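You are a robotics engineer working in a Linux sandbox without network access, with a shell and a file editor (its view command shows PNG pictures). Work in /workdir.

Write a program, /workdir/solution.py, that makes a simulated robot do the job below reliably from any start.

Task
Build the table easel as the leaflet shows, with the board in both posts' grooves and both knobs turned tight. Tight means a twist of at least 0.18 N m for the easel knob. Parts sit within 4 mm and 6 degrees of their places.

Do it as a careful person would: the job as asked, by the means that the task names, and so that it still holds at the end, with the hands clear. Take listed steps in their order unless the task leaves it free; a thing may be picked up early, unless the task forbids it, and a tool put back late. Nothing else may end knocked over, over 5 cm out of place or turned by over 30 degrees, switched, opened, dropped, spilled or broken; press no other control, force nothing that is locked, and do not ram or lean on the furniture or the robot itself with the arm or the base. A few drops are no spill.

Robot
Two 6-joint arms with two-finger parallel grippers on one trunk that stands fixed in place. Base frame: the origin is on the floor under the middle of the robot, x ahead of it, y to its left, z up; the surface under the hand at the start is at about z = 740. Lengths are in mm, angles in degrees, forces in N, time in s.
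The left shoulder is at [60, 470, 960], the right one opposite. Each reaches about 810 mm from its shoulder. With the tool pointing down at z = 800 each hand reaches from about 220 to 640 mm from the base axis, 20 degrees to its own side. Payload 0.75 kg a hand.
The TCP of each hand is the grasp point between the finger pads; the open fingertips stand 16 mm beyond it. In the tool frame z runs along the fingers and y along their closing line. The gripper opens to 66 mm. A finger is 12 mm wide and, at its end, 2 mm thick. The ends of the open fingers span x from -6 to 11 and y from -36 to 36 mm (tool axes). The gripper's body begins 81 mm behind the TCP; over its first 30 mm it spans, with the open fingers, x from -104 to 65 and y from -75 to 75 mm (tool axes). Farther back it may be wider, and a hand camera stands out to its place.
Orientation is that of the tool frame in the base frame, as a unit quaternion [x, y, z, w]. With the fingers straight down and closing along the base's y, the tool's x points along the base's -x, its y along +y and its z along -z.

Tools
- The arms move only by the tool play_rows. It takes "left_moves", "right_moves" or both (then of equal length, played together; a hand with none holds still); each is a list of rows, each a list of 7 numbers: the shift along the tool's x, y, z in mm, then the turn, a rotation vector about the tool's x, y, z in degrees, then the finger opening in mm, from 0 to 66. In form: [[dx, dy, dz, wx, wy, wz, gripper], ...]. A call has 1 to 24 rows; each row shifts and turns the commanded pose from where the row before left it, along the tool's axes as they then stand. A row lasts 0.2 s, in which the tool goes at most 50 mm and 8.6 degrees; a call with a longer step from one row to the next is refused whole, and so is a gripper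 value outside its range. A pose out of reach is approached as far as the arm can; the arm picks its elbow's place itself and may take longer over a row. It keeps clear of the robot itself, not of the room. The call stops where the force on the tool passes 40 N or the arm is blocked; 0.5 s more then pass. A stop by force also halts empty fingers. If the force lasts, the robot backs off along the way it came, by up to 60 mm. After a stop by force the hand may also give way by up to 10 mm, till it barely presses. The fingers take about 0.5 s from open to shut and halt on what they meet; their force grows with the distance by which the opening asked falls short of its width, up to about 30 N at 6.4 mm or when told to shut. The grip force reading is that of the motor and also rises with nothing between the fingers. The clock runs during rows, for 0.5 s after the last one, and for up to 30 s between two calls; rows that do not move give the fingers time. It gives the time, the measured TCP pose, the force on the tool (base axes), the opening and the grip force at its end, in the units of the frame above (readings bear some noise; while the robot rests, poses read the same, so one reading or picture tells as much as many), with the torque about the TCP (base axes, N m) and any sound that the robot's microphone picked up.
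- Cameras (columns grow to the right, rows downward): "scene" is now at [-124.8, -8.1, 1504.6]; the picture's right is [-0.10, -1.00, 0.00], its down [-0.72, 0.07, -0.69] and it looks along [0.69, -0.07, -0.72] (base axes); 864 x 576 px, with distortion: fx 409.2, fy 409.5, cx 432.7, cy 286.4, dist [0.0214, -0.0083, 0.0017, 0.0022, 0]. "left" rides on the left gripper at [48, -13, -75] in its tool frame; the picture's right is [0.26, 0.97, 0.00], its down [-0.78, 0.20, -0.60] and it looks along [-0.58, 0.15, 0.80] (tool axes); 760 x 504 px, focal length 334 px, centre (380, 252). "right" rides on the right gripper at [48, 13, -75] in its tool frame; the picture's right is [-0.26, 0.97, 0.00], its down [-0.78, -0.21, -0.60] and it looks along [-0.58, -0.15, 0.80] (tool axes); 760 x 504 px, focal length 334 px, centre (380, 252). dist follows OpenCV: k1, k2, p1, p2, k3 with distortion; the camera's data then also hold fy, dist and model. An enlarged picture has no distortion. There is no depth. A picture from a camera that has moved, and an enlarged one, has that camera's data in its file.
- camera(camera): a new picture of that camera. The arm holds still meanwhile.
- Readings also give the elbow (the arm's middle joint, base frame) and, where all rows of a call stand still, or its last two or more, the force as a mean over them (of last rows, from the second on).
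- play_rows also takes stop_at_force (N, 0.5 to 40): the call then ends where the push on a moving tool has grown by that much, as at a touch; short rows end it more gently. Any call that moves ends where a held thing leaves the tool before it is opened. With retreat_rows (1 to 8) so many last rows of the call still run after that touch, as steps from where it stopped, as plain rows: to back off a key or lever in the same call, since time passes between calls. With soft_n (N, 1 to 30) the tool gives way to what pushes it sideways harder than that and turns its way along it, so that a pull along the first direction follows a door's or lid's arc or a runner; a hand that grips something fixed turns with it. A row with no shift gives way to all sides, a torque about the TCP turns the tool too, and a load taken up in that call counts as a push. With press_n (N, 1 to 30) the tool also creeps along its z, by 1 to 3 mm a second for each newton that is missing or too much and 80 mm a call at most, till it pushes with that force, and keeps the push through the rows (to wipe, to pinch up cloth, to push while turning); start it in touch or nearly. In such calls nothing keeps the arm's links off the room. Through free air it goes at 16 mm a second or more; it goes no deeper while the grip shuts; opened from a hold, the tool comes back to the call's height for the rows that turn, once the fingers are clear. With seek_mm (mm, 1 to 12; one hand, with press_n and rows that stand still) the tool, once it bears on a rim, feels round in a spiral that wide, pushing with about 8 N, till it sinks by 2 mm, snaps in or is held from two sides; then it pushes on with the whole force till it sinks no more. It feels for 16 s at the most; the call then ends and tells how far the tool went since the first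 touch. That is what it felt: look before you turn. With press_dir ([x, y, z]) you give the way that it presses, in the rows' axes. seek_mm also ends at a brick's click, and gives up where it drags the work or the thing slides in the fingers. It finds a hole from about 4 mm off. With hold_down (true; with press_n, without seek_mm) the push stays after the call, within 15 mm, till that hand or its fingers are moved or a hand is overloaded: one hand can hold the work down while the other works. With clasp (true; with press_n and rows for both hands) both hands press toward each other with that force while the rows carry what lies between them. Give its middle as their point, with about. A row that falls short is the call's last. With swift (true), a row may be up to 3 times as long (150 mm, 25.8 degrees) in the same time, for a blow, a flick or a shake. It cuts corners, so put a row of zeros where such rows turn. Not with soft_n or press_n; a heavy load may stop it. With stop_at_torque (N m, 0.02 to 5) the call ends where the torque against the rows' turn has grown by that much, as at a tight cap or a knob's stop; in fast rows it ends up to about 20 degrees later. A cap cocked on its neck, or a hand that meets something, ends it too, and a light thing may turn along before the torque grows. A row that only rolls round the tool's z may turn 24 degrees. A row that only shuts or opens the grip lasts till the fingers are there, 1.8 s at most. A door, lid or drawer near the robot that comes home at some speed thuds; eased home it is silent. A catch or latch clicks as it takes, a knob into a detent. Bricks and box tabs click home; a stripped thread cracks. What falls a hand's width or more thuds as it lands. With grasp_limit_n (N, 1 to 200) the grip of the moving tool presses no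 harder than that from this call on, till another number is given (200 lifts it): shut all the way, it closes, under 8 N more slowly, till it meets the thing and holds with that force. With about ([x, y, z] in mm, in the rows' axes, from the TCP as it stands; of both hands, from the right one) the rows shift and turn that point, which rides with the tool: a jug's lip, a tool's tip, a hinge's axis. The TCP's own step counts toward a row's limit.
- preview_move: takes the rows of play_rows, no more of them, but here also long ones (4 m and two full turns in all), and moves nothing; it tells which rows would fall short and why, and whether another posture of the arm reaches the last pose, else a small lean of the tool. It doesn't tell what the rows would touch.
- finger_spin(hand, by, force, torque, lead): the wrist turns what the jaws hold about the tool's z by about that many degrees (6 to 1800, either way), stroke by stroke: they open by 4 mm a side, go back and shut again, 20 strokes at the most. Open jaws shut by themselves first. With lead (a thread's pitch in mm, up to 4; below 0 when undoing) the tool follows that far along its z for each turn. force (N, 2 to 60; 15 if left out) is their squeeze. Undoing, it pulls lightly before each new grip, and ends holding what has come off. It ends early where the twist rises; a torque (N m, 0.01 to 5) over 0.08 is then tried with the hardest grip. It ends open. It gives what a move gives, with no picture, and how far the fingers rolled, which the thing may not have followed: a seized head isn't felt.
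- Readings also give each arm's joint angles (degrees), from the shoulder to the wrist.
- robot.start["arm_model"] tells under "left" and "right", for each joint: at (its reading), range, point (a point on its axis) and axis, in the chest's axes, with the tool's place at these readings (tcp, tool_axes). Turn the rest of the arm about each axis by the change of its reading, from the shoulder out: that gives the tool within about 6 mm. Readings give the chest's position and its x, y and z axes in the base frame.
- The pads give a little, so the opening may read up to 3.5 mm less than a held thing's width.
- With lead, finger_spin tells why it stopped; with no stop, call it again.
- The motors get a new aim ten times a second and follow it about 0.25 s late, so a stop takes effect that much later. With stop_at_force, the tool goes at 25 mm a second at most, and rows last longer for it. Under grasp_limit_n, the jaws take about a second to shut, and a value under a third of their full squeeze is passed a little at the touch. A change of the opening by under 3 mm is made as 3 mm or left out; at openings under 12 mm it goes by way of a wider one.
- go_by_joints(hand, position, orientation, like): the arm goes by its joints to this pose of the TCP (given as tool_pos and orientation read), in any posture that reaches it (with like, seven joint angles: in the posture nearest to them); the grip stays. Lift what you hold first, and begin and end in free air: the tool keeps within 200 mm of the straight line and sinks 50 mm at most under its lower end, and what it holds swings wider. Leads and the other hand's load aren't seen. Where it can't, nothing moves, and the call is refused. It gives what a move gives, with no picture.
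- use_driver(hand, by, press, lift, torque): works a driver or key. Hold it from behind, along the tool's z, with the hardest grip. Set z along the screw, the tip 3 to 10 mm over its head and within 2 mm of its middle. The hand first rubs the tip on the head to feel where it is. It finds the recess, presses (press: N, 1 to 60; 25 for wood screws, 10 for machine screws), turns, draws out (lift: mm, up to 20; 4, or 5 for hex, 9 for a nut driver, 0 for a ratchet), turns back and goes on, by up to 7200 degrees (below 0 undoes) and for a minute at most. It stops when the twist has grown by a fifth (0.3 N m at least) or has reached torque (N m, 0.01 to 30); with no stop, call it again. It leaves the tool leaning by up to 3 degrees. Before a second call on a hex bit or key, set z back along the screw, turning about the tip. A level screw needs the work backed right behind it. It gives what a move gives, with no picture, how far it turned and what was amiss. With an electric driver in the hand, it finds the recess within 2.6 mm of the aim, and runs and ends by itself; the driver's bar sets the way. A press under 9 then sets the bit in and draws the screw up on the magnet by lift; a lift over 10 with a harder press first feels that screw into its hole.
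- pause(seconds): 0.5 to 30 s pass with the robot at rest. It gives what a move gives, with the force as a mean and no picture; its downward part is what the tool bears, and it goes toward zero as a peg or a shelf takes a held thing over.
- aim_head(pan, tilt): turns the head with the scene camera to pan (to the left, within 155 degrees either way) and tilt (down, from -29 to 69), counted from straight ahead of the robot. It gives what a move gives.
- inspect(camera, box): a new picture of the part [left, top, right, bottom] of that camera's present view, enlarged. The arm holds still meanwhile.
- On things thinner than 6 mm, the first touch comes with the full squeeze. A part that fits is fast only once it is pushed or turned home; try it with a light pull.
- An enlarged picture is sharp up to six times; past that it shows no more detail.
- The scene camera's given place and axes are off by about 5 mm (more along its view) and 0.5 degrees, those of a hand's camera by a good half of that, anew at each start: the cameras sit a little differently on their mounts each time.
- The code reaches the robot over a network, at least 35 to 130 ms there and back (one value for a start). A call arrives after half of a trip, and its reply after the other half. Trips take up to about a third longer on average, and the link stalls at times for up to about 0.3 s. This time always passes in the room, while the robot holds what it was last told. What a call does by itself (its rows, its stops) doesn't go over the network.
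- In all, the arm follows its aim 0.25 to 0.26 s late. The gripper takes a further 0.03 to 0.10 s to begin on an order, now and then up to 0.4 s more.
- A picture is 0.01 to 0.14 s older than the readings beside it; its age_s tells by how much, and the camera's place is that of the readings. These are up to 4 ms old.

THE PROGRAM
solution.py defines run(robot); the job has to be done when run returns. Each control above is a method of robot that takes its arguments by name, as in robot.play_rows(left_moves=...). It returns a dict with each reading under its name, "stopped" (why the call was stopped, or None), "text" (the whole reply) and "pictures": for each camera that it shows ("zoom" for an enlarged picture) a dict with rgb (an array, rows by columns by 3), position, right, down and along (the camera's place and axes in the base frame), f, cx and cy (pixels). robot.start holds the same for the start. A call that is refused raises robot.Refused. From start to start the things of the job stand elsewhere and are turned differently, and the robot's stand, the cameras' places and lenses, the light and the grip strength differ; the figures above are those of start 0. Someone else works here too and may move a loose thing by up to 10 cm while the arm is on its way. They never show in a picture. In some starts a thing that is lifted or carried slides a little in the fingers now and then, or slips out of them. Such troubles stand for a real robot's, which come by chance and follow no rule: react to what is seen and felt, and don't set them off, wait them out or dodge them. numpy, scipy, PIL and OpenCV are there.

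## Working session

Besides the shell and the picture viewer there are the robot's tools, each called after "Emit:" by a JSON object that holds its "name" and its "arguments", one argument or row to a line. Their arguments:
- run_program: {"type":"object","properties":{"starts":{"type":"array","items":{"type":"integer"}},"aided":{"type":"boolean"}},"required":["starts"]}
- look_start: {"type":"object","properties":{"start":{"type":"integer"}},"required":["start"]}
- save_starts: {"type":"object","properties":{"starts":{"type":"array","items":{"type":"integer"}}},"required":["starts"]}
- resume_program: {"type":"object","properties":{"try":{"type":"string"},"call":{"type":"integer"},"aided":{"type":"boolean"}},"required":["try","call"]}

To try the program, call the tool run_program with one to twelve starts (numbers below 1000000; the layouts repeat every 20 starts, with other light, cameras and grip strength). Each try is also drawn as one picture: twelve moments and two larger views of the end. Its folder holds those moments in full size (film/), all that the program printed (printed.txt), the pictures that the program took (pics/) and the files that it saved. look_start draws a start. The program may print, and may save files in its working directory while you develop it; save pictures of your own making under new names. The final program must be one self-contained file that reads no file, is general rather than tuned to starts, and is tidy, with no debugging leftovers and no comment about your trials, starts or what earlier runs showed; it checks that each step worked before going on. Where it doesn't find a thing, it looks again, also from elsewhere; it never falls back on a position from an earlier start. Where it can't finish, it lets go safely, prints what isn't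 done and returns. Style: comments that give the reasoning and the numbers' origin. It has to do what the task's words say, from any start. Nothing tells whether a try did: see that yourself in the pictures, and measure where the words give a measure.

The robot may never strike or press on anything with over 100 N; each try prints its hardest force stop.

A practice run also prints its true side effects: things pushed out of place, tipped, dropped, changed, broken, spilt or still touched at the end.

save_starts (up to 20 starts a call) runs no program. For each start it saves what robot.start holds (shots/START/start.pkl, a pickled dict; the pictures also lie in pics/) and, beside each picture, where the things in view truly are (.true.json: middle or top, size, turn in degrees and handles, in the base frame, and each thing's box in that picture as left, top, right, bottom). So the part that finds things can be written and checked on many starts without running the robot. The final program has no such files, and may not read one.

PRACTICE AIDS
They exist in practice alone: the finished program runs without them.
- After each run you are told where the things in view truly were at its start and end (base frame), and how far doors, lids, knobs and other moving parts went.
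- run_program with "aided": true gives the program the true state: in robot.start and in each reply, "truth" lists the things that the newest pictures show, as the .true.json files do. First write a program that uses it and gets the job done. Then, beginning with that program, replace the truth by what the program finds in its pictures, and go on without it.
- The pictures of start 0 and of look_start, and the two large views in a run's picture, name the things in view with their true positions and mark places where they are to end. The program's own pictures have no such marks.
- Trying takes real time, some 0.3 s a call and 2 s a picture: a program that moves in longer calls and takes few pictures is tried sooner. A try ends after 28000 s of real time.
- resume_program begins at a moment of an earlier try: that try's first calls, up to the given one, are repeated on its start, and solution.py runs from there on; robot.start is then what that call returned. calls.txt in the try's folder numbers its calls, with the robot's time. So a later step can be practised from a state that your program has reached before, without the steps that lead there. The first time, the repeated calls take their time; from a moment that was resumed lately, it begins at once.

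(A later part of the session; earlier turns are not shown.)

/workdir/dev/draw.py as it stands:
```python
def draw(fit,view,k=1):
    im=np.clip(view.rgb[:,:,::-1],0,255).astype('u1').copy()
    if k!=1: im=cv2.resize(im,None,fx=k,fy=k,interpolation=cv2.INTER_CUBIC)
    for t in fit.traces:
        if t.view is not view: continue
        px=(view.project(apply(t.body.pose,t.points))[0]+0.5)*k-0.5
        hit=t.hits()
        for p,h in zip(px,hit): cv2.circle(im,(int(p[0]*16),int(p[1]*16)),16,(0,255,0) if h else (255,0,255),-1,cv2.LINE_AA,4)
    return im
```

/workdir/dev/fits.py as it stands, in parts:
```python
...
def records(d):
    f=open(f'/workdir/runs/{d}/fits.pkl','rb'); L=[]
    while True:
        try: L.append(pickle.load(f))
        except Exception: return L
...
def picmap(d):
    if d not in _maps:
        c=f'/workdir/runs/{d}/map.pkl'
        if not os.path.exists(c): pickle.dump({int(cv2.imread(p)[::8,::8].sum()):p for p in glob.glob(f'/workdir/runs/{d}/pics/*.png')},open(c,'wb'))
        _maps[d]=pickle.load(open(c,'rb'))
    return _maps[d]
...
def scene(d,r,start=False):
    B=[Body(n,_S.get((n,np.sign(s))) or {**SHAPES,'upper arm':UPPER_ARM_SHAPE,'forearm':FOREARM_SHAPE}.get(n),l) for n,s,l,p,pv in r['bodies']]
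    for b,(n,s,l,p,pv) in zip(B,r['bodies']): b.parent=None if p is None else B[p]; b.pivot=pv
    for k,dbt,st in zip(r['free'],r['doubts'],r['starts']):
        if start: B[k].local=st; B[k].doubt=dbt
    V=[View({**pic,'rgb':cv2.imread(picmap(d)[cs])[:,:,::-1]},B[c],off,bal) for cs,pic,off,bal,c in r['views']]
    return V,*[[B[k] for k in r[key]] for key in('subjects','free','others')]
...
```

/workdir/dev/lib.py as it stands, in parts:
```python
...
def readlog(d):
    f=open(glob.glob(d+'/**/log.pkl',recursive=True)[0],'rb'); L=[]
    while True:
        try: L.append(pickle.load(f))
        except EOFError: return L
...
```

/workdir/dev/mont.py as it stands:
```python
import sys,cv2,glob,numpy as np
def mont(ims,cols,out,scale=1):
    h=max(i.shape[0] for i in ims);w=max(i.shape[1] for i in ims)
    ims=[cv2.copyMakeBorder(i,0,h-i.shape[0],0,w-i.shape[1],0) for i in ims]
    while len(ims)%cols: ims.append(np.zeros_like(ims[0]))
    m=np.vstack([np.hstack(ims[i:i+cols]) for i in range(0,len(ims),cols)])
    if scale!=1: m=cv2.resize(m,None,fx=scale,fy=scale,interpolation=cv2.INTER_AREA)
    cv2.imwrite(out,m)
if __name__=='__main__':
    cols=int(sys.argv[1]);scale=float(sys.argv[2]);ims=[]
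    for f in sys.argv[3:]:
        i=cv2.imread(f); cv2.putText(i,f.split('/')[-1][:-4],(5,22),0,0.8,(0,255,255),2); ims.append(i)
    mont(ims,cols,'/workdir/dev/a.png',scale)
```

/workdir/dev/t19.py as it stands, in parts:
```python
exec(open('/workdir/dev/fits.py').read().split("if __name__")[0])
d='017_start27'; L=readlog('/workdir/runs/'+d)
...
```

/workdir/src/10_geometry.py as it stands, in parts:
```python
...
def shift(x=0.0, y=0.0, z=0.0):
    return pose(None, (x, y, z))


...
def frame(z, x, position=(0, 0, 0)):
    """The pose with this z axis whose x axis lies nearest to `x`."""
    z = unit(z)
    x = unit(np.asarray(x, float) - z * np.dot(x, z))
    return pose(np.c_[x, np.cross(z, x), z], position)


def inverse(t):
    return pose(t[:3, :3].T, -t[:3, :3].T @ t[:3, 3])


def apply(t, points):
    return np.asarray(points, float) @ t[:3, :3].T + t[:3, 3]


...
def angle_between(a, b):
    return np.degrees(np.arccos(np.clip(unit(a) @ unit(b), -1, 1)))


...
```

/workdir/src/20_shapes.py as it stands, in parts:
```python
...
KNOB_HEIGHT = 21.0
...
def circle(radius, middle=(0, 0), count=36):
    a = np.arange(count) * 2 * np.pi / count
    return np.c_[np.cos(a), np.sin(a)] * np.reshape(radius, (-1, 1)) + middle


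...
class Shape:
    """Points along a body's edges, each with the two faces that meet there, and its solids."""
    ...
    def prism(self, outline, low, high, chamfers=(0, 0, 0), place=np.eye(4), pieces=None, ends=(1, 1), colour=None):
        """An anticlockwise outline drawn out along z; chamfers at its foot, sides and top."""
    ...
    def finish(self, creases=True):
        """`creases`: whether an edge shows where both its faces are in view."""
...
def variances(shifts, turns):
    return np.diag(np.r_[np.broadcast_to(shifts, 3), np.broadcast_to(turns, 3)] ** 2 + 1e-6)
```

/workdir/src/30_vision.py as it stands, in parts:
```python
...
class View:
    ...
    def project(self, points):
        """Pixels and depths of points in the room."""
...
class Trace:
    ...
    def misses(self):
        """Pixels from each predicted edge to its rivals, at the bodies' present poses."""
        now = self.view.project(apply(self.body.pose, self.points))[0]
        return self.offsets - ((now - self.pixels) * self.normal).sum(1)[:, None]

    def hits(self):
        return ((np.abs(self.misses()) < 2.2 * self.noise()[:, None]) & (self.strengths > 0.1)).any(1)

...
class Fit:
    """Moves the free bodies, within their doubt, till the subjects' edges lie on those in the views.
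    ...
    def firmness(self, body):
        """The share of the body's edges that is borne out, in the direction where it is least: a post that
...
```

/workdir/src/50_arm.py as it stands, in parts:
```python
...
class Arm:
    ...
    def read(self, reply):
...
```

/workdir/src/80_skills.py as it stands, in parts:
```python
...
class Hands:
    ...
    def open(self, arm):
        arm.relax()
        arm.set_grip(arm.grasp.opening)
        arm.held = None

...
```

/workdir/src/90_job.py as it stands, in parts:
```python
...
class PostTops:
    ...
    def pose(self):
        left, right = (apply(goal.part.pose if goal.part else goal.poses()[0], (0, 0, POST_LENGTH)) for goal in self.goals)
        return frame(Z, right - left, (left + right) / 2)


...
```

View /workdir/runs/019_start23/film.png

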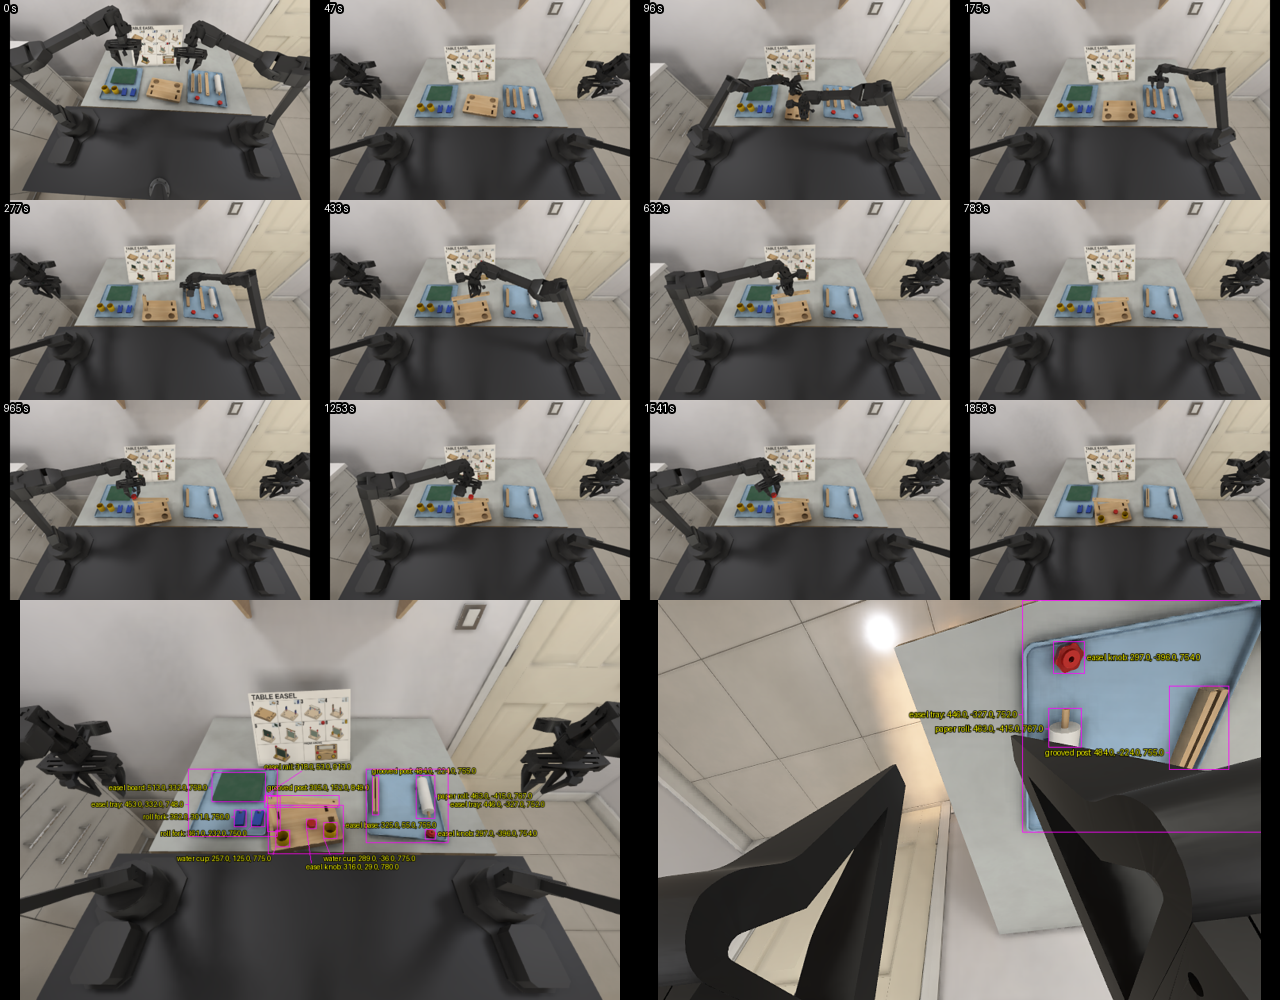

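```bash
cd /workdir && grep -n "KNOB\|rolled\|STOPPED" runs/019_start29/notes.txt | sed -n 1,42p | cut -c1-190; python3 - <<'E'
exec(open('dev/lib.py').read())
L=readlog('runs/019_start29')
last=None
for i,(n,k,r) in enumerate(L):
    if 255<i<380 and n in('camera','inspect') and 'truth' in r:
        T=r['truth']; T=T['things'] if isinstance(T,dict) else T
        for t in T:
            if 'knob' in t['name'] and t['centre'][2]>900 and n=='inspect': print(i,{a:b for a,b in t.items() if a not in('box','name','size')})
E
```

```text
185:[273] KNOB on [-0.76 -0.97  7.42] [ -48.   27.   69.   -2.   84. -139.]
186:[274]    rolled 299 14 298.1 [-0.29, -0.07, 0.08] [-3.0, 1.2, -1.0] 32.0 33.3 ]
187:[277]    rolled -300 22 -299.3 [0.01, 0.09, -0.07] [4.3, -4.2, 1.8] 54.1 0.0 ]
189:[279] KNOB seen [ 0.24 -1.29  7.02] [-0.98 -3.78 -0.  ] hand off [ 0.11 -2.29 -1.17  2.64  0.27  0.  ] phase -2
192:[283]    rolled 299 14 297.8 [-0.17, 0.05, 0.13] [-4.4, 3.2, -0.2] 32.5 9.7 ]
193:[286]    rolled -300 22 -299.5 [-0.07, -0.06, -0.06] [-3.4, 2.7, -2.0] 53.4 0.0 ]
195:[288] KNOB seen [-0.04 -1.2   6.05] [-1.71 -4.29  0.  ] hand off [ 0.28 -1.02  0.65 -0.24 -0.37  0.  ] phase -1
196:[290]    rolled 301 14 300.1 [-0.01, -0.01, 0.12] [-0.6, 0.1, 0.9] 32.5 9.9 ]
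197:[293]    rolled -300 22 -299.0 [0.02, -0.01, -0.08] [0.6, 0.4, 0.0] 53.4 0.2 ]
199:[295] KNOB seen [ 0.2  -1.52  5.29] [-2.19 -4.01  0.  ] hand off [ 0.81 -1.41  1.13 -0.14 -0.56  0.  ] phase 2
201:[298]    rolled 300 14 299.6 [-0.01, 0.13, 0.13] [1.1, -2.0, 0.2] 32.5 10.3 ]
202:[301]    rolled -300 22 -299.1 [0.1, -0.03, -0.07] [1.4, -1.0, 0.8] 53.4 0.1 ]
204:[303] KNOB seen [ 1.22 -1.6   4.9 ] [-3.39 -3.57  0.  ] hand off [ 0.19 -0.29  0.02 -0.08 -0.45  0.  ] phase 4
205:[305]    rolled 301 14 299.9 [-0.22, 0.03, 0.14] [1.5, -1.8, -0.2] 32.5 9.5 ]
206:[308]    rolled -300 22 -299.2 [0.01, 0.1, -0.09] [1.6, -2.3, 0.1] 54.6 0.1 ]
208:[310] KNOB seen [ 0.08 -1.97  4.26] [-4.31 -3.04  0.01] hand off [-0.62 -0.08 -0.35 -0.05 -0.61  0.  ] phase 5
209:[312]    rolled 300 14 299.6 [-0.14, 0.08, 0.15] [0.6, -1.6, -0.6] 32.3 9.8 ]
210:[315]    rolled -300 22 -299.6 [-0.06, -0.03, -0.06] [1.8, -2.1, 0.0] 54.2 0.1 ]
212:[317] KNOB seen [ 0.2  -1.87  3.14] [-4.85 -2.64  0.01] hand off [ 0.31 -1.69  0.08 -0.7  -0.85  0.01] phase 8
214:[320]    rolled 301 14 300.1 [-0.1, -0.04, 0.12] [-4.3, 4.8, 0.2] 32.2 9.6 ]
215:[323]    rolled -300 22 -299.5 [-0.07, -0.06, -0.08] [-0.6, 1.3, -1.7] 54.1 0.1 ]
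217:[325] KNOB seen [ 0.06 -2.18  2.52] [-5.08 -2.43  0.01] hand off [-1.4   0.39 -1.42  0.45  0.24  0.  ] phase 9
219:[328]    rolled 301 14 300.2 [-0.11, 0.0, 0.17] [0.8, 0.0, 0.0] 25.4 9.1 ]
220:[331]    rolled -300 22 -299.8 [-0.09, -0.01, -0.06] [0.3, -0.8, -1.7] 54.2 0.1 ]
222:[333] KNOB seen [ 0.22 -2.07  1.7 ] [-5.16 -2.53  0.01] hand off [ 2.81 -1.03  1.01 -0.12 -0.25  0.  ] phase 12
224:[336] STOPPED play_rows stopped in row 16 (left hand): the held thing left the tool; the commanded pose is now the measured one
225:[336]    rolled 300 14 201.8 [-0.02, 0.0, 0.04] [-1.1, 2.5, -0.3] 0.0 0.6 ]
227:[336] KNOB stop 8 [ 0.22 -2.07  1.7 ] [-45.3  24.9  72.9  -2.3  80.1  61.3]
228:[340]    rolled -180 22 -179.6 [-0.03, -0.04, -0.08] [0.1, -1.1, -0.9] 54.4 0.0 ]
230:[342] KNOB seen [-0.07  0.11  4.1 ] [-6.07 -1.23  0.01] hand off [13.83 18.72 -0.89  1.41 -0.5  -0.  ] phase 27
233:[346]    rolled 44 2 42.5 [0.05, -0.01, 0.64] [-3.4, 1.3, 0.6] 27.0 33.1 ]
234:[349]    rolled -60 22 -59.5 [0.0, -0.01, -0.07] [0.1, 0.3, -1.5] 54.1 0.0 ]
236:[351] KNOB seen [ 0.95 -2.06  1.92] [-5.64 -1.51  0.  ] hand off [-5.59 -4.68  4.69  0.08  0.65  0.  ] phase 1
239:[355]    rolled 44 2 43.4 [-0.05, -0.12, 0.27] [-1.3, -1.1, 0.1] 31.4 33.4 ]
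240:[358]    rolled -60 22 -59.4 [0.05, 0.0, -0.1] [1.4, -0.2, -0.7] 54.2 0.1 ]
242:[360] KNOB seen [ 0.55 -1.89  0.44] [-4.94 -1.62 -0.  ] hand off [-1.58 -0.92  0.98 -0.18  0.83  0.  ] phase -23
245:[364]    rolled 44 2 43.0 [0.26, 0.28, 0.5] [4.1, -7.6, 3.3] 29.0 31.9 ]
247:[368] KNOB seen [-0.63 -1.61  0.71] [-4.77 -0.09 -0.  ] hand off [-3.22 -4.53  1.72 -0.53  0.82 -0.  ] phase 16
249:[371]    rolled 44 2 43.3 [0.06, -0.09, 0.28] [-2.7, -0.2, 1.7] 27.0 27.6 ]
442:[625] STOPPED play_rows stopped in row 16 (left hand): the force on the tool passed its limit at 40 N (the readings are from after the stop); the commanded pose is now the measured one
458:[660] STOPPED play_rows stopped in row 16 (left hand): the force on the tool passed its limit at 40 N (the readings are from after the stop); the commanded pose is now the measured one
473:[695] STOPPED play_rows stopped in row 17 (left hand): the force on the tool passed its limit at 40 N (the readings are from after the stop); the commanded pose is now the measured one
258 {'centre': [387.0, 106.0, 973.0], 'yaw': 30.0, 'tilt': 3, 'foot_top_z': [962.0, 985.0]}
261 {'centre': [386.0, 107.0, 974.0], 'yaw': -150.0, 'tilt': 4, 'foot_top_z': [962.0, 986.0]}
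264 {'centre': [388.0, 107.0, 966.0], 'yaw': -150.0, 'tilt': 5, 'foot_top_z': [954.0, 979.0]}
273 {'centre': [387.0, 106.0, 957.0], 'yaw': -151.0, 'tilt': 5, 'foot_top_z': [945.0, 970.0]}
279 {'centre': [386.0, 107.0, 956.0], 'yaw': -89.0, 'tilt': 0, 'foot_top_z': [946.0, 967.0]}
288 {'centre': [386.0, 107.0, 955.0], 'yaw': -26.0, 'tilt': 0, 'foot_top_z': [945.0, 966.0]}
295 {'centre': [386.0, 107.0, 954.0], 'yaw': 36.0, 'tilt': 0, 'foot_top_z': [944.0, 965.0]}
303 {'centre': [386.0, 107.0, 954.0], 'yaw': 97.0, 'tilt': 0, 'foot_top_z': [943.0, 964.0]}
310 {'centre': [386.0, 107.0, 953.0], 'yaw': 159.0, 'tilt': 0, 'foot_top_z': [942.0, 963.0]}
317 {'centre': [386.0, 107.0, 952.0], 'yaw': -139.0, 'tilt': 0, 'foot_top_z': [941.0, 962.0]}
325 {'centre': [386.0, 107.0, 951.0], 'yaw': -77.0, 'tilt': 0, 'foot_top_z': [941.0, 962.0]}
333 {'centre': [386.0, 108.0, 950.0], 'yaw': 46.0, 'tilt': 0, 'foot_top_z': [940.0, 961.0]}
342 {'centre': [396.0, 107.0, 951.0], 'yaw': 41.0, 'tilt': 0, 'foot_top_z': [940.0, 961.0]}
351 {'centre': [391.0, 109.0, 951.0], 'yaw': 31.0, 'tilt': 1, 'foot_top_z': [940.0, 961.0]}
360 {'centre': [392.0, 109.0, 951.0], 'yaw': 23.0, 'tilt': 0, 'foot_top_z': [940.0, 961.0]}
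368 {'centre': [394.0, 110.0, 950.0], 'yaw': 21.0, 'tilt': 0, 'foot_top_z': [940.0, 961.0]}
376 {'centre': [394.0, 110.0, 950.0], 'yaw': 20.0, 'tilt': 0, 'foot_top_z': [940.0, 961.0]}
378 {'centre': [394.0, 110.0, 950.0], 'yaw': 20.0, 'tilt': 0, 'foot_top_z': [940.0, 961.0]}
```

```bash
cd /workdir && cat > dev/kn.py <<'E'
"""kn.py RUN from to: knob truth"""
exec(open('/workdir/dev/lib.py').read())
L=readlog('runs/'+sys.argv[1]); a,b=map(int,sys.argv[2:4])
for i,(n,k,r) in enumerate(L):
    if a<=i<=b and n=='inspect' and 'truth' in r:
        T=r['truth']; T=T['things'] if isinstance(T,dict) else T
        print(i,*['%s %s %d/%d'%(t['name'].split()[-1],[int(v) for v in t['centre']],t['yaw'],t['tilt']) for t in T if ('knob' in t['name'] and t['centre'][2]>900) or t['name'].split()[-1] in('base','rail')])
E
python3 dev/kn.py 019_start29 320 380; grep  "KNOB\|rolled\|STOPPED" runs/019_start34/notes.txt | grep -v "rolled -" | cut -c1-170 | sed -n 1,60p; python3 dev/kn.py 019_start34 415 470;  python3 dev/kn.py 019_start34 600 660
```

```text
325 base [386, 7, 755] -90/0 rail [387, 7, 934] 90/0 knob [386, 107, 951] -77/0
333 base [388, 8, 755] -89/0 rail [389, 9, 934] 91/0 knob [386, 108, 950] 46/0
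342 base [392, 7, 755] -93/0 rail [392, 8, 934] 87/0 knob [396, 107, 951] 41/0
351 base [389, 9, 755] -92/0 rail [389, 10, 934] 89/1 knob [391, 109, 951] 31/1
360 base [389, 9, 755] -92/0 rail [390, 10, 934] 88/0 knob [392, 109, 951] 23/0
368 base [389, 10, 755] -93/0 rail [390, 11, 934] 87/0 knob [394, 110, 950] 21/0
376 base [389, 10, 755] -93/0 rail [390, 11, 934] 87/0 knob [394, 110, 950] 20/0
378 base [389, 10, 755] -93/0 rail [390, 11, 934] 87/0 knob [394, 110, 950] 20/0
[379] KNOB on [-1.56 -2.49  7.98] [ -54.   29.   67.    2.   90. -144.]
[380]    rolled 304 14 303.1 [-0.11, -0.07, 0.12] [-2.5, 3.4, -1.5] 32.3 26.1 ]
[385] KNOB seen [-0.12 -1.19  7.58] [-1.43 -8.63 -0.01] hand off [-1.09 -1.18 -1.03  5.51 -0.36 -0.  ] phase -5
[388]    rolled 299 14 297.6 [-0.03, -0.03, 0.13] [-3.5, 3.6, -0.2] 32.3 12.4 ]
[393] KNOB seen [ 0.54 -1.2   6.09] [-1.06 -7.96 -0.  ] hand off [-0.02 -1.25  3.31  0.1   0.14  0.  ] phase -3
[397]    rolled 301 14 300.9 [0.07, 0.08, 0.11] [3.4, -4.6, 2.1] 32.5 10.1 ]
[402] KNOB seen [ 0.52 -1.25  5.14] [-1.08 -7.3  -0.  ] hand off [ 0.51 -0.44  1.2   0.41  0.13  0.  ] phase -2
[404]    rolled 300 14 299.9 [-0.01, -0.01, 0.14] [-3.7, 5.7, 0.8] 32.5 12.5 ]
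[409] KNOB seen [ 0.02 -1.18  4.13] [-1.27 -7.01 -0.  ] hand off [-1.42  1.11  2.36  0.88  0.48  0.  ] phase -1
[412]    rolled 301 14 299.9 [-0.17, -0.06, 0.1] [-4.9, 6.2, 0.2] 32.5 10.2 ]
[417] KNOB seen [ 0.09 -1.11  3.29] [-1.23 -6.76 -0.  ] hand off [-0.25  0.68  2.71  0.06 -0.01 -0.  ] phase -1
[421]    rolled 301 14 300.0 [-0.1, -0.06, 0.11] [-2.7, 2.6, -0.1] 32.5 10.4 ]
[426] KNOB seen [ 0.05 -1.19  2.62] [-1.32 -6.44 -0.  ] hand off [-1.61  0.45  0.87  0.48  0.67  0.  ] phase 0
[429] STOPPED play_rows stopped in row 4 (left hand): the torque grew by the amount asked; the commanded pose is now the measured one
[429]    rolled 301 14 30.6 [0.03, 0.15, -0.08] [0.8, -0.4, 2.1] 32.5 9.8 ]
[429] KNOB stop 6 [ 0.05 -1.19  2.62] [ -52.1   25.5   72.3   -1.9   84.2 -110.2]
[434] KNOB seen [-0.72 -0.22  2.04] [-0.63 -7.51  0.01] hand off [-1.02  0.24  0.66  0.27  0.65 -0.  ] phase -22
[436]    rolled 44 2 43.8 [0.01, -0.15, 0.14] [4.7, -5.7, 3.8] 32.1 25.4 ]
[441] KNOB seen [-0.16 -1.15  2.13] [-1.77 -6.24 -0.02] hand off [-0.9   1.91 -1.3   0.4   0.36  0.  ] phase 0
[445]    rolled 44 2 43.3 [-0.33, -0.42, 0.16] [-3.3, 4.1, 0.0] 31.9 26.0 ]
[450] KNOB seen [ 0.7  -0.88  2.47] [-1.14 -6.06  0.  ] hand off [ 0.6   2.62 -3.26  0.46 -0.12 -0.  ] phase 1
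[454]    rolled 44 2 43.9 [-0.03, 0.13, 0.13] [3.8, -6.0, 3.0] 32.1 26.1 ]
[459] KNOB seen [ 1.37 -0.74  2.5 ] [ 0.05 -5.93 -0.01] hand off [ 0.89 -0.57 -0.42  0.28 -0.53 -0.  ] phase 2
[461]    rolled 44 2 43.5 [-0.02, 0.09, 0.09] [4.0, -6.5, 2.1] 32.1 26.7 ]
[606] KNOB on [-0.41  0.24  6.58] [ 52.  23.  75.  -1.  87. 148.]
[611] KNOB seen [-0.43 -0.24  6.69] [-3.47  1.45 -0.  ] hand off [-2.93 -1.98  1.76 -5.6   0.97  0.14] phase 0
[615] STOPPED play_rows stopped in row 6 (right hand): the torque grew by the amount asked; the commanded pose is now the measured one
[615]    rolled 314 14 52.9 [0.15, 0.07, -0.12] [-0.2, 0.1, 0.2] 32.1 25.9 ]
[615] KNOB stop 0 [-0.43 -0.24  6.69] [  50.8   20.7   79.     2.2   81.3 -100.7]
[621] KNOB seen [-0.78  0.01  6.47] [-3.01  2.35  0.  ] hand off [-2.07 -2.74 -4.46 -0.74  0.57  0.  ] phase 1
[625]    rolled 44 2 43.3 [0.04, 0.05, 0.13] [5.9, 6.4, 4.6] 32.1 26.5 ]
[629] KNOB seen [-0.   -0.46  7.35] [-1.66  2.69 -0.  ] hand off [-4.54 -1.32 -2.15 -0.04 -0.38  0.  ] phase 2
[633]    rolled 44 2 43.1 [0.34, -0.16, 0.09] [-0.8, -1.3, 0.4] 32.1 26.2 ]
[638] KNOB seen [-0.4  -0.29  6.35] [-2.19  2.34  0.  ] hand off [-1.53  0.72 -2.58  0.37 -0.58  0.  ] phase 1
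[642]    rolled 44 2 43.3 [-0.19, 0.04, 0.1] [6.5, 6.7, 4.3] 32.1 26.0 ]
[647] KNOB seen [-0.78 -0.08  6.06] [-2.87  2.41 -0.  ] hand off [-0.05  1.34 -0.33  0.32 -0.45  0.  ] phase 1
[651]    rolled 44 2 43.8 [-0.12, 0.18, 0.13] [3.1, 2.4, 2.6] 32.1 25.9 ]
417 base [343, -12, 755] -91/0 rail [343, -12, 934] -90/0 knob [344, 88, 952] -90/0
426 base [343, -12, 755] -91/0 rail [343, -11, 934] -90/0 knob [344, 88, 951] -29/0
434 base [343, -12, 755] -91/0 rail [343, -12, 934] -90/0 knob [344, 88, 951] -59/0
441 base [343, -12, 755] -91/0 rail [343, -12, 934] -90/0 knob [344, 88, 951] -103/0
450 base [343, -12, 755] -91/0 rail [343, -11, 934] -90/0 knob [344, 88, 951] -146/0
459 base [343, -12, 755] -91/0 rail [343, -11, 934] -90/0 knob [344, 88, 951] 170/0
466 base [343, -12, 755] -91/0 rail [343, -11, 934] -90/0 knob [344, 88, 951] 127/0
468 base [343, -12, 755] -91/0 rail [343, -11, 934] -90/0 knob [344, 88, 951] 127/0
606 base [343, -12, 755] -91/0 rail [342, -13, 934] -91/0 knob [341, -112, 956] 28/0 knob [344, 88, 951] 128/0
611 base [343, -12, 755] -91/0 rail [342, -12, 934] -90/0 knob [342, -111, 956] 29/0 knob [344, 88, 951] 128/0
621 base [343, -12, 755] -91/0 rail [342, -12, 934] -90/0 knob [342, -111, 956] -24/0 knob [344, 88, 951] 128/0
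629 base [343, -12, 755] -91/0 rail [342, -11, 934] -90/0 knob [342, -112, 956] -67/0 knob [344, 89, 951] 128/0
638 base [343, -12, 755] -91/0 rail [342, -12, 934] -90/0 knob [342, -112, 956] -110/0 knob [344, 89, 951] 128/0
647 base [343, -12, 755] -91/0 rail [342, -12, 934] -90/0 knob [342, -112, 956] -154/0 knob [344, 88, 951] 128/0
656 base [343, -12, 755] -91/0 rail [342, -12, 934] -90/0 knob [342, -112, 956] 163/0 knob [344, 89, 951] 127/0
658 base [343, -12, 755] -91/0 rail [342, -12, 934] -90/0 knob [342, -112, 956] 163/0 knob [344, 89, 951] 127/0
659 base [343, -12, 755] -91/0 rail [342, -12, 934] -90/0 knob [342, -112, 956] 163/0 knob [344, 89, 951] 127/0
```

```bash
cd /workdir && cat dev/fits.py dev/draw.py | head -70; grep -n "" runs/019_start34/notes.txt | sed -n '/\[270\] PLAN/,/\[312\]/p' | cut -d: -f2- | grep -v nudge | cut -c1-150; python3 dev/kn.py 019_start34 268 312
```

```text
"""fits.py RUN_DIR n [n ...] : redraws recorded fits into dev/a.png"""
exec(open('/workdir/dev/lib.py').read())
note=lambda *a:None
def records(d):
    f=open(f'/workdir/runs/{d}/fits.pkl','rb'); L=[]
    while True:
        try: L.append(pickle.load(f))
        except Exception: return L
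_maps={}
def picmap(d):
    if d not in _maps:
        c=f'/workdir/runs/{d}/map.pkl'
        if not os.path.exists(c): pickle.dump({int(cv2.imread(p)[::8,::8].sum()):p for p in glob.glob(f'/workdir/runs/{d}/pics/*.png')},open(c,'wb'))
        _maps[d]=pickle.load(open(c,'rb'))
    return _maps[d]
_S={('finger',s):finger_shape(s) for s in(-1,1)}|{('tool',s):palm_shape(s) for s in(-1,1)}
def scene(d,r,start=False):
    B=[Body(n,_S.get((n,np.sign(s))) or {**SHAPES,'upper arm':UPPER_ARM_SHAPE,'forearm':FOREARM_SHAPE}.get(n),l) for n,s,l,p,pv in r['bodies']]
    for b,(n,s,l,p,pv) in zip(B,r['bodies']): b.parent=None if p is None else B[p]; b.pivot=pv
    for k,dbt,st in zip(r['free'],r['doubts'],r['starts']):
        if start: B[k].local=st; B[k].doubt=dbt
    V=[View({**pic,'rgb':cv2.imread(picmap(d)[cs])[:,:,::-1]},B[c],off,bal) for cs,pic,off,bal,c in r['views']]
    return V,*[[B[k] for k in r[key]] for key in('subjects','free','others')]
def paint(fit,views,label=''):
    ims=[]
    for v in views:
        im=np.clip(v.rgb[:,:,::-1],0,255).astype('u1').copy()
        for t in fit.traces:
            if t.view is v:
                for p,h in zip(v.project(apply(t.body.pose,t.points))[0],t.hits()): cv2.circle(im,(int(p[0]*16),int(p[1]*16)),16,(0,255,0) if h else (255,0,255),-1,cv2.LINE_AA,4)
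        cv2.putText(im,label,(5,22),0,0.8,(0,255,255),2); ims.append(im)
    return ims
if __name__=='__main__':
    d=sys.argv[1]; R=records(d); ims=[]
    for n in sys.argv[2:]:
        r=[r for r in R if r['n']<=int(n.rstrip('as')) and (r['tag']!='')==('a' in n)][-1]; V,*rest=scene(d,r,'s' in n); fit=Fit(V,*rest); ims+=paint(fit,V,str(r['n']))
        print(r['n'],' '.join('%s %.2f'%(b.name,fit.firmness(b)) for b in dict.fromkeys(t.body for t in fit.traces)))
    mont(ims,2,'/workdir/dev/a.png',1 if len(ims)<5 else 0.8)
def draw(fit,view,k=1):
    im=np.clip(view.rgb[:,:,::-1],0,255).astype('u1').copy()
    if k!=1: im=cv2.resize(im,None,fx=k,fy=k,interpolation=cv2.INTER_CUBIC)
    for t in fit.traces:
        if t.view is not view: continue
        px=(view.project(apply(t.body.pose,t.points))[0]+0.5)*k-0.5
        hit=t.hits()
        for p,h in zip(px,hit): cv2.circle(im,(int(p[0]*16),int(p[1]*16)),16,(0,255,0) if h else (255,0,255),-1,cv2.LINE_AA,4)
    return im
[270] PLAN left knob -> left knob 0.0 left [ 3.5  0.  13. ] [ -55.   28.   63.    1.   89. -145.] [ -53.   25.   69.   -1.   87. -142.]
[274]       fit  post 0.60 | [ 0.11 -1.77 -0.02  0.3  -0.3   0.22]
[277]       fit   | [-0.03 -0.04  0.09  0.05 -0.06  0.02]
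[278] at grasp [-0.7   0.71 -1.27  0.32  0.15 -0.06]
[279] closed 32.1 30
[282]       fit  finger 0.63 | [-0.12 -0.29  0.27  0.1  -0.07  0.08]
[282] lifted 32.1 [ 1.1  -0.21 -2.73 -0.38  5.13  0.04]
[285]       fit  finger 0.64 | [-0.55  0.51 -0.1   0.14  0.05  0.03]
[285]    seen [ 0.93  0.86 24.06] [-0.32  0.34  0.  ]
[288]       fit  finger 0.64 | [ 0.3  -0.61 -0.11 -0.06 -0.11 -0.03]
[288]    seen [ 0.87  0.51 16.07] [ 0.08 -0.31 -0.  ]
[294]    settled [ 0.01 -0.89 13.25]
[295]    pushed 0 [-0.65 -0.54  8.59]
[296]    pressed [-0.86 -0.95  8.59]
[299]       fit  finger 0.59 | [-0.04 -0.05 -0.09  0.07  0.02  0.  ]
[299]    seen [-0.18 -1.55 21.05] [ 0.01  0.17 -0.  ]
[302]       fit   | [ 0.18  0.1   0.01  0.03 -0.01  0.04]
[302]    seen [ 1.2   0.86 18.16] [ 0.16 -0.16 -0.  ]
[308]    settled [-0.42  1.72 12.31]
[309]    pushed 1 [-0.22  0.83 11.98]
[312]       fit  finger 0.59 | [-0.31 -0.1  -0.22  0.12 -0.01 -0.08]
268 base [343, -12, 755] -91/0 rail [344, -12, 934] -91/0 knob [344, 60, 950] -30/0
270 base [343, -12, 755] -91/0 rail [344, -12, 934] -91/0 knob [344, 60, 950] -30/0
274 base [343, -12, 755] -91/0 rail [344, -12, 934] -91/0 knob [344, 60, 950] -30/0
277 base [343, -12, 755] -91/0 rail [344, -12, 934] -91/0 knob [344, 60, 950] -30/0
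282 base [343, -12, 755] -91/0 rail [344, -12, 934] -91/0 knob [344, 59, 979] -30/0
285 base [343, -12, 755] -91/0 rail [344, -12, 934] -91/0 knob [346, 90, 973] -30/6
288 base [343, -12, 755] -91/0 rail [344, -12, 934] -91/0 knob [346, 90, 965] -30/6
299 base [343, -12, 755] -91/0 rail [343, -11, 934] -90/0 knob [345, 88, 970] -30/6
302 base [343, -12, 755] -91/0 rail [343, -11, 934] -90/0 knob [346, 91, 967] -30/6
312 base [343, -12, 755] -91/0 rail [343, -11, 934] -90/0 knob [345, 89, 969] -30/6
```

```bash
cd /workdir && python3 dev/fits.py 019_start34 282 288
```

```text
282 base 0.99 board 1.00 rail 0.68 fork 1.00 fork 0.91 cup 0.90 cup 0.96 knob 0.79 finger 0.63 finger 0.85 post 0.81
288 base 0.95 board 0.85 rail 0.82 post 0.84 fork 0.95 fork 0.86 cup 0.86 cup 0.97 knob 0.85 finger 0.64 finger 0.66
```

View /workdir/dev/a.png

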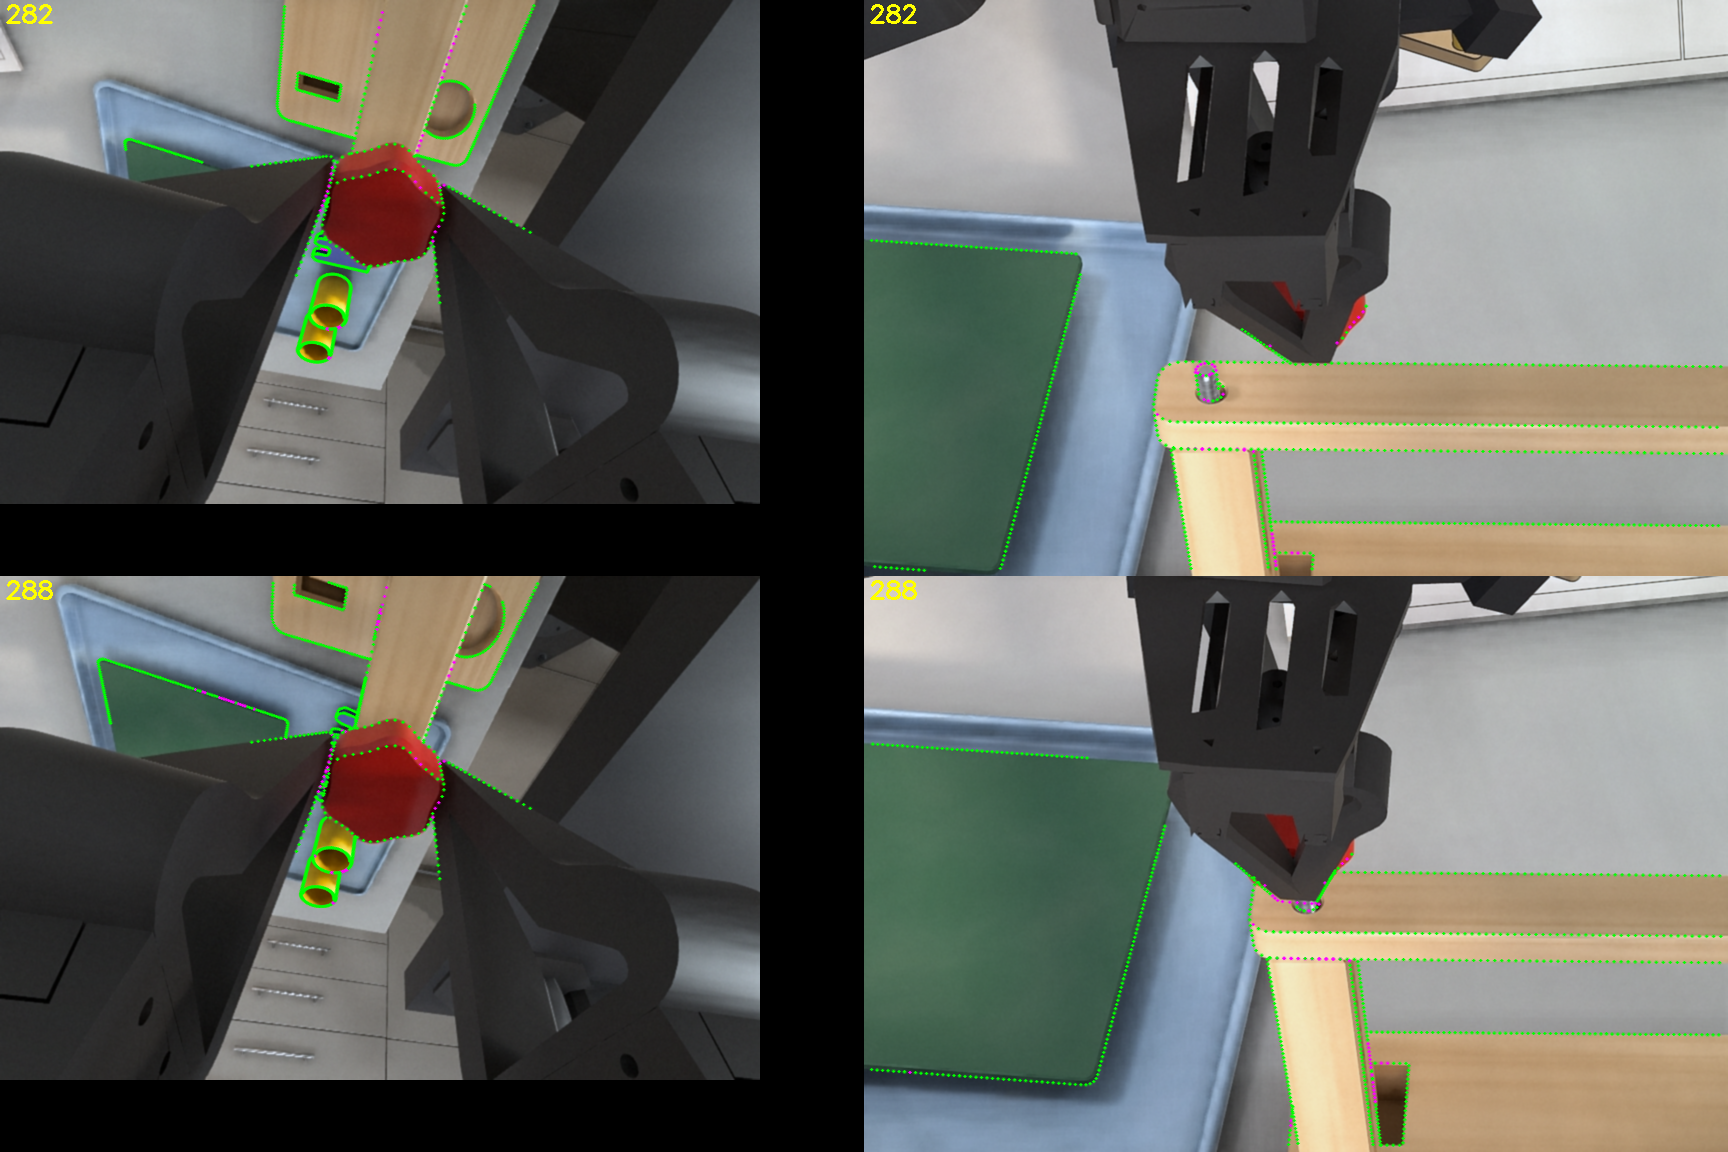

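```bash
cd /workdir && cat > dev/t20.py <<'E'
__name__='x'; exec(open('/workdir/dev/fits.py').read())
ims=[]
for d,n in (('019_start29',303),('019_start34',409)):
    r=[r for r in records(d) if r['n']==n][-1]; V,sub,free,oth=scene(d,r,True)
    K=[b for b in sub if b.name=='knob' and b.pose[2,3]>900][0]
    K.pose=frame(Z,K.pose[:3,0],apply(K.pose,(0,0,14)))@shift(0,0,-14); K.doubt=variances(1.5,(0,0,10))
    fit=Fit(V,sub,free,oth); print(K.pose[:3,3],fit.firmness(K),[apply(b.pose,(0,0,179)) for b in sub if b.name=='post'])
    for v in V:
        c=v.project(apply(K.pose,(0,0,10)))[0].astype(int); w=80; k=5
        raw=cv2.resize(cv2.imread(picmap(d)[r['views'][V.index(v)][0]]),None,fx=k,fy=k,interpolation=cv2.INTER_CUBIC)
        raw=(255*(raw/255.)**0.7).astype('u1')
        for t in fit.traces:
            if t.view is v and t.body is K:
                for p,h in zip((v.project(apply(t.body.pose,t.points))[0]+0.5)*k-0.5,t.hits()): cv2.circle(raw,(int(p[0]),int(p[1])),2,(0,255,0) if h else (255,0,255),-1)
        ims.append(raw[(c[1]-w)*k:(c[1]+w)*k,(c[0]-w)*k:(c[0]+w)*k])
mont(ims,2,'/workdir/dev/a.png',0.8)
E
python3 dev/t20.py
```

```text
[389.41  98.45 944.63] 0.9437243735084668 [array([ 389.07, -100.62,  927.48]), array([389.06,  99.47, 928.66])]
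[336.84  87.7  944.12] 0.9100255212713323 [array([338.21,  88.75, 927.76]), array([ 335.52, -111.35,  928.12])]
```

View /workdir/dev/a.png

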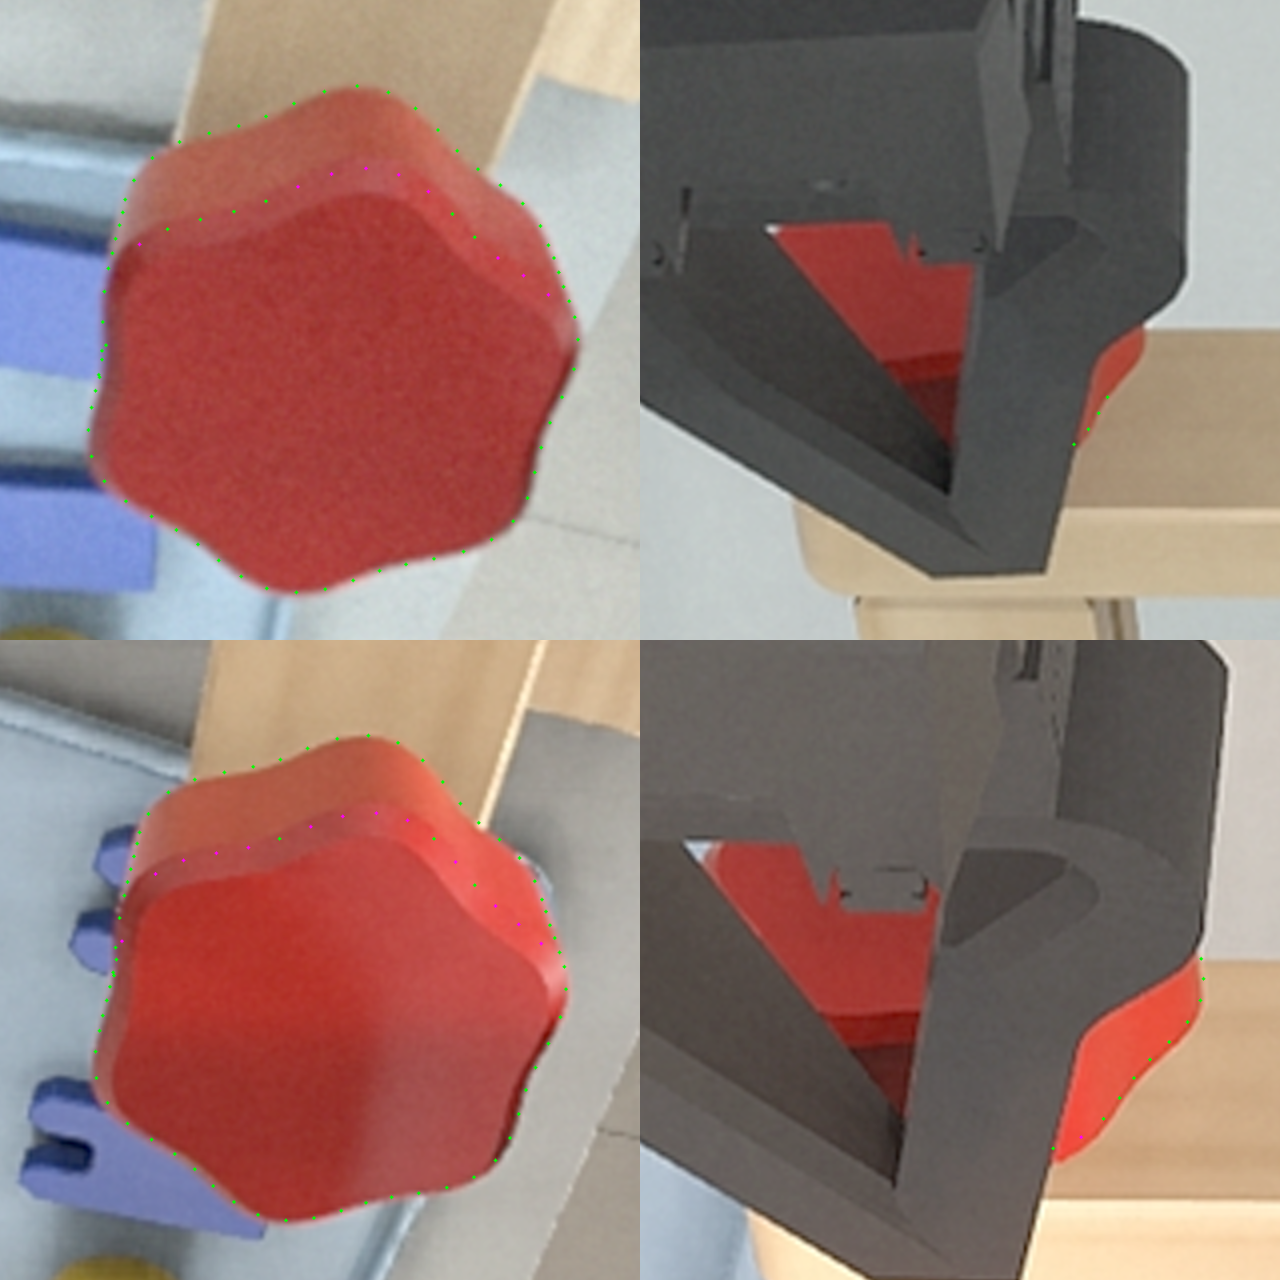

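```bash
cd /workdir && cat > dev/t21.py <<'E'
__name__='x'; exec(open('/workdir/dev/fits.py').read())
from scipy.optimize import minimize
def ks(amp,low,ch,R=16.5):
    s = Shape("red").prism(circle(R-amp + amp * np.cos(np.arange(48) * np.pi / 4), count=48), low, KNOB_HEIGHT, (0.3, 0, ch))
    return s.prism(circle(10, count=24), 0, low, (0.5, 0, 0), ends=(1, 0)).finish(creases=False)
S=[]
for d,ns in (('019_start29',(279,295,310,325)),('019_start34',(393,409,426,441,459,621,638))):
    for r in records(d):
        if r['n'] in ns:
            V,sub,free,oth=scene(d,r,False)
            hand=V[0].pose[:3,3]
            K=min([b for b in sub if b.name=='knob'],key=lambda b:np.linalg.norm(b.pose[:3,3]-hand))
            P=min([b for b in sub if b.name=='post'],key=lambda b:np.linalg.norm(b.pose[:3,3]-hand))
            K.parent=None if 0 else K.parent
            S.append((V,K,frame(Z,K.pose[:3,0],apply(K.pose,(0,0,17)))@shift(0,0,-17),oth,P))
def ev(p,tilt=0,show=False):
    sh=ks(*p); tot=[]
    for V,K,p0,oth,P in S:
        K.shape=sh; K.pose=p0; K.pivot=np.array([0,0,17.]); K.doubt=variances(1.5,(tilt,tilt,5))
        fit=Fit(V[:1],[K],[K],oth); t=fit.traces[0]; m=t.misses(); m=np.where(t.strengths>0.1,np.abs(m),9).min(1)
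        tot.append(np.mean(np.minimum(m,1.5)**2))
        if show: print((inverse(V[0].carrier.parent.pose)[:3,:3]@(K.pose[:3,3]-apply(P.pose,(0,0,191)))).round(2),round(angle_between(K.pose[:3,2],Z),1),round(tot[-1],2))
    return np.mean(tot)
r=minimize(ev,[0.92,7,1.5],method='Nelder-Mead',options=dict(maxfev=70,initial_simplex=[[0.92,7,1.5],[1.05,7,1.5],[0.92,8,1.5],[0.92,7,1.0]]))
print(r.x,r.fun,ev([0.92,7,0.8]),ev([0.92,7,1.5])); ev(r.x,0,True); print(); ev(r.x,3,True)
E
time python3 dev/t21.py
```

```text
[0.99 6.69 1.12] 0.18695706468606466 0.21970439636918027 0.2353057312040648
[ 0.93  0.55 -6.88] 0.0 0.19
[ 1.31  0.55 -5.3 ] 0.0 0.22
[ 1.26  0.67 -3.94] 0.0 0.15
[ 1.18  0.6  -2.05] 0.0 0.15
[ 1.17  1.03 -7.03] 0.0 0.2
[ 1.21  1.39 -5.29] 0.0 0.21
[ 1.3   1.25 -3.71] 0.0 0.17
[ 1.73  1.08 -3.64] 0.0 0.09
[ 0.73  0.08 -3.04] 0.0 0.19
[ 0.48  0.02 -8.63] 0.0 0.23
[ 0.76  0.15 -8.3 ] 0.0 0.25

[ 0.99  0.61 -6.91] 0.4 0.22
[ 1.43  0.4  -5.37] 0.7 0.26
[ 1.32  0.63 -3.95] 0.3 0.15
[ 1.22  0.57 -2.07] 0.2 0.15
[ 1.26  1.06 -7.04] 0.5 0.19
[ 1.28  1.47 -5.29] 0.5 0.22
[ 1.34  1.24 -3.72] 0.2 0.17
[ 1.66  1.06 -3.64] 0.4 0.11
[ 0.82 -0.16 -3.13] 0.9 0.21
[ 0.37 -0.06 -8.59] 0.6 0.23
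[ 0.69  0.2  -8.3 ] 0.4 0.24
real	0m16.473s
user	0m15.523s
sys	0m0.225s
```

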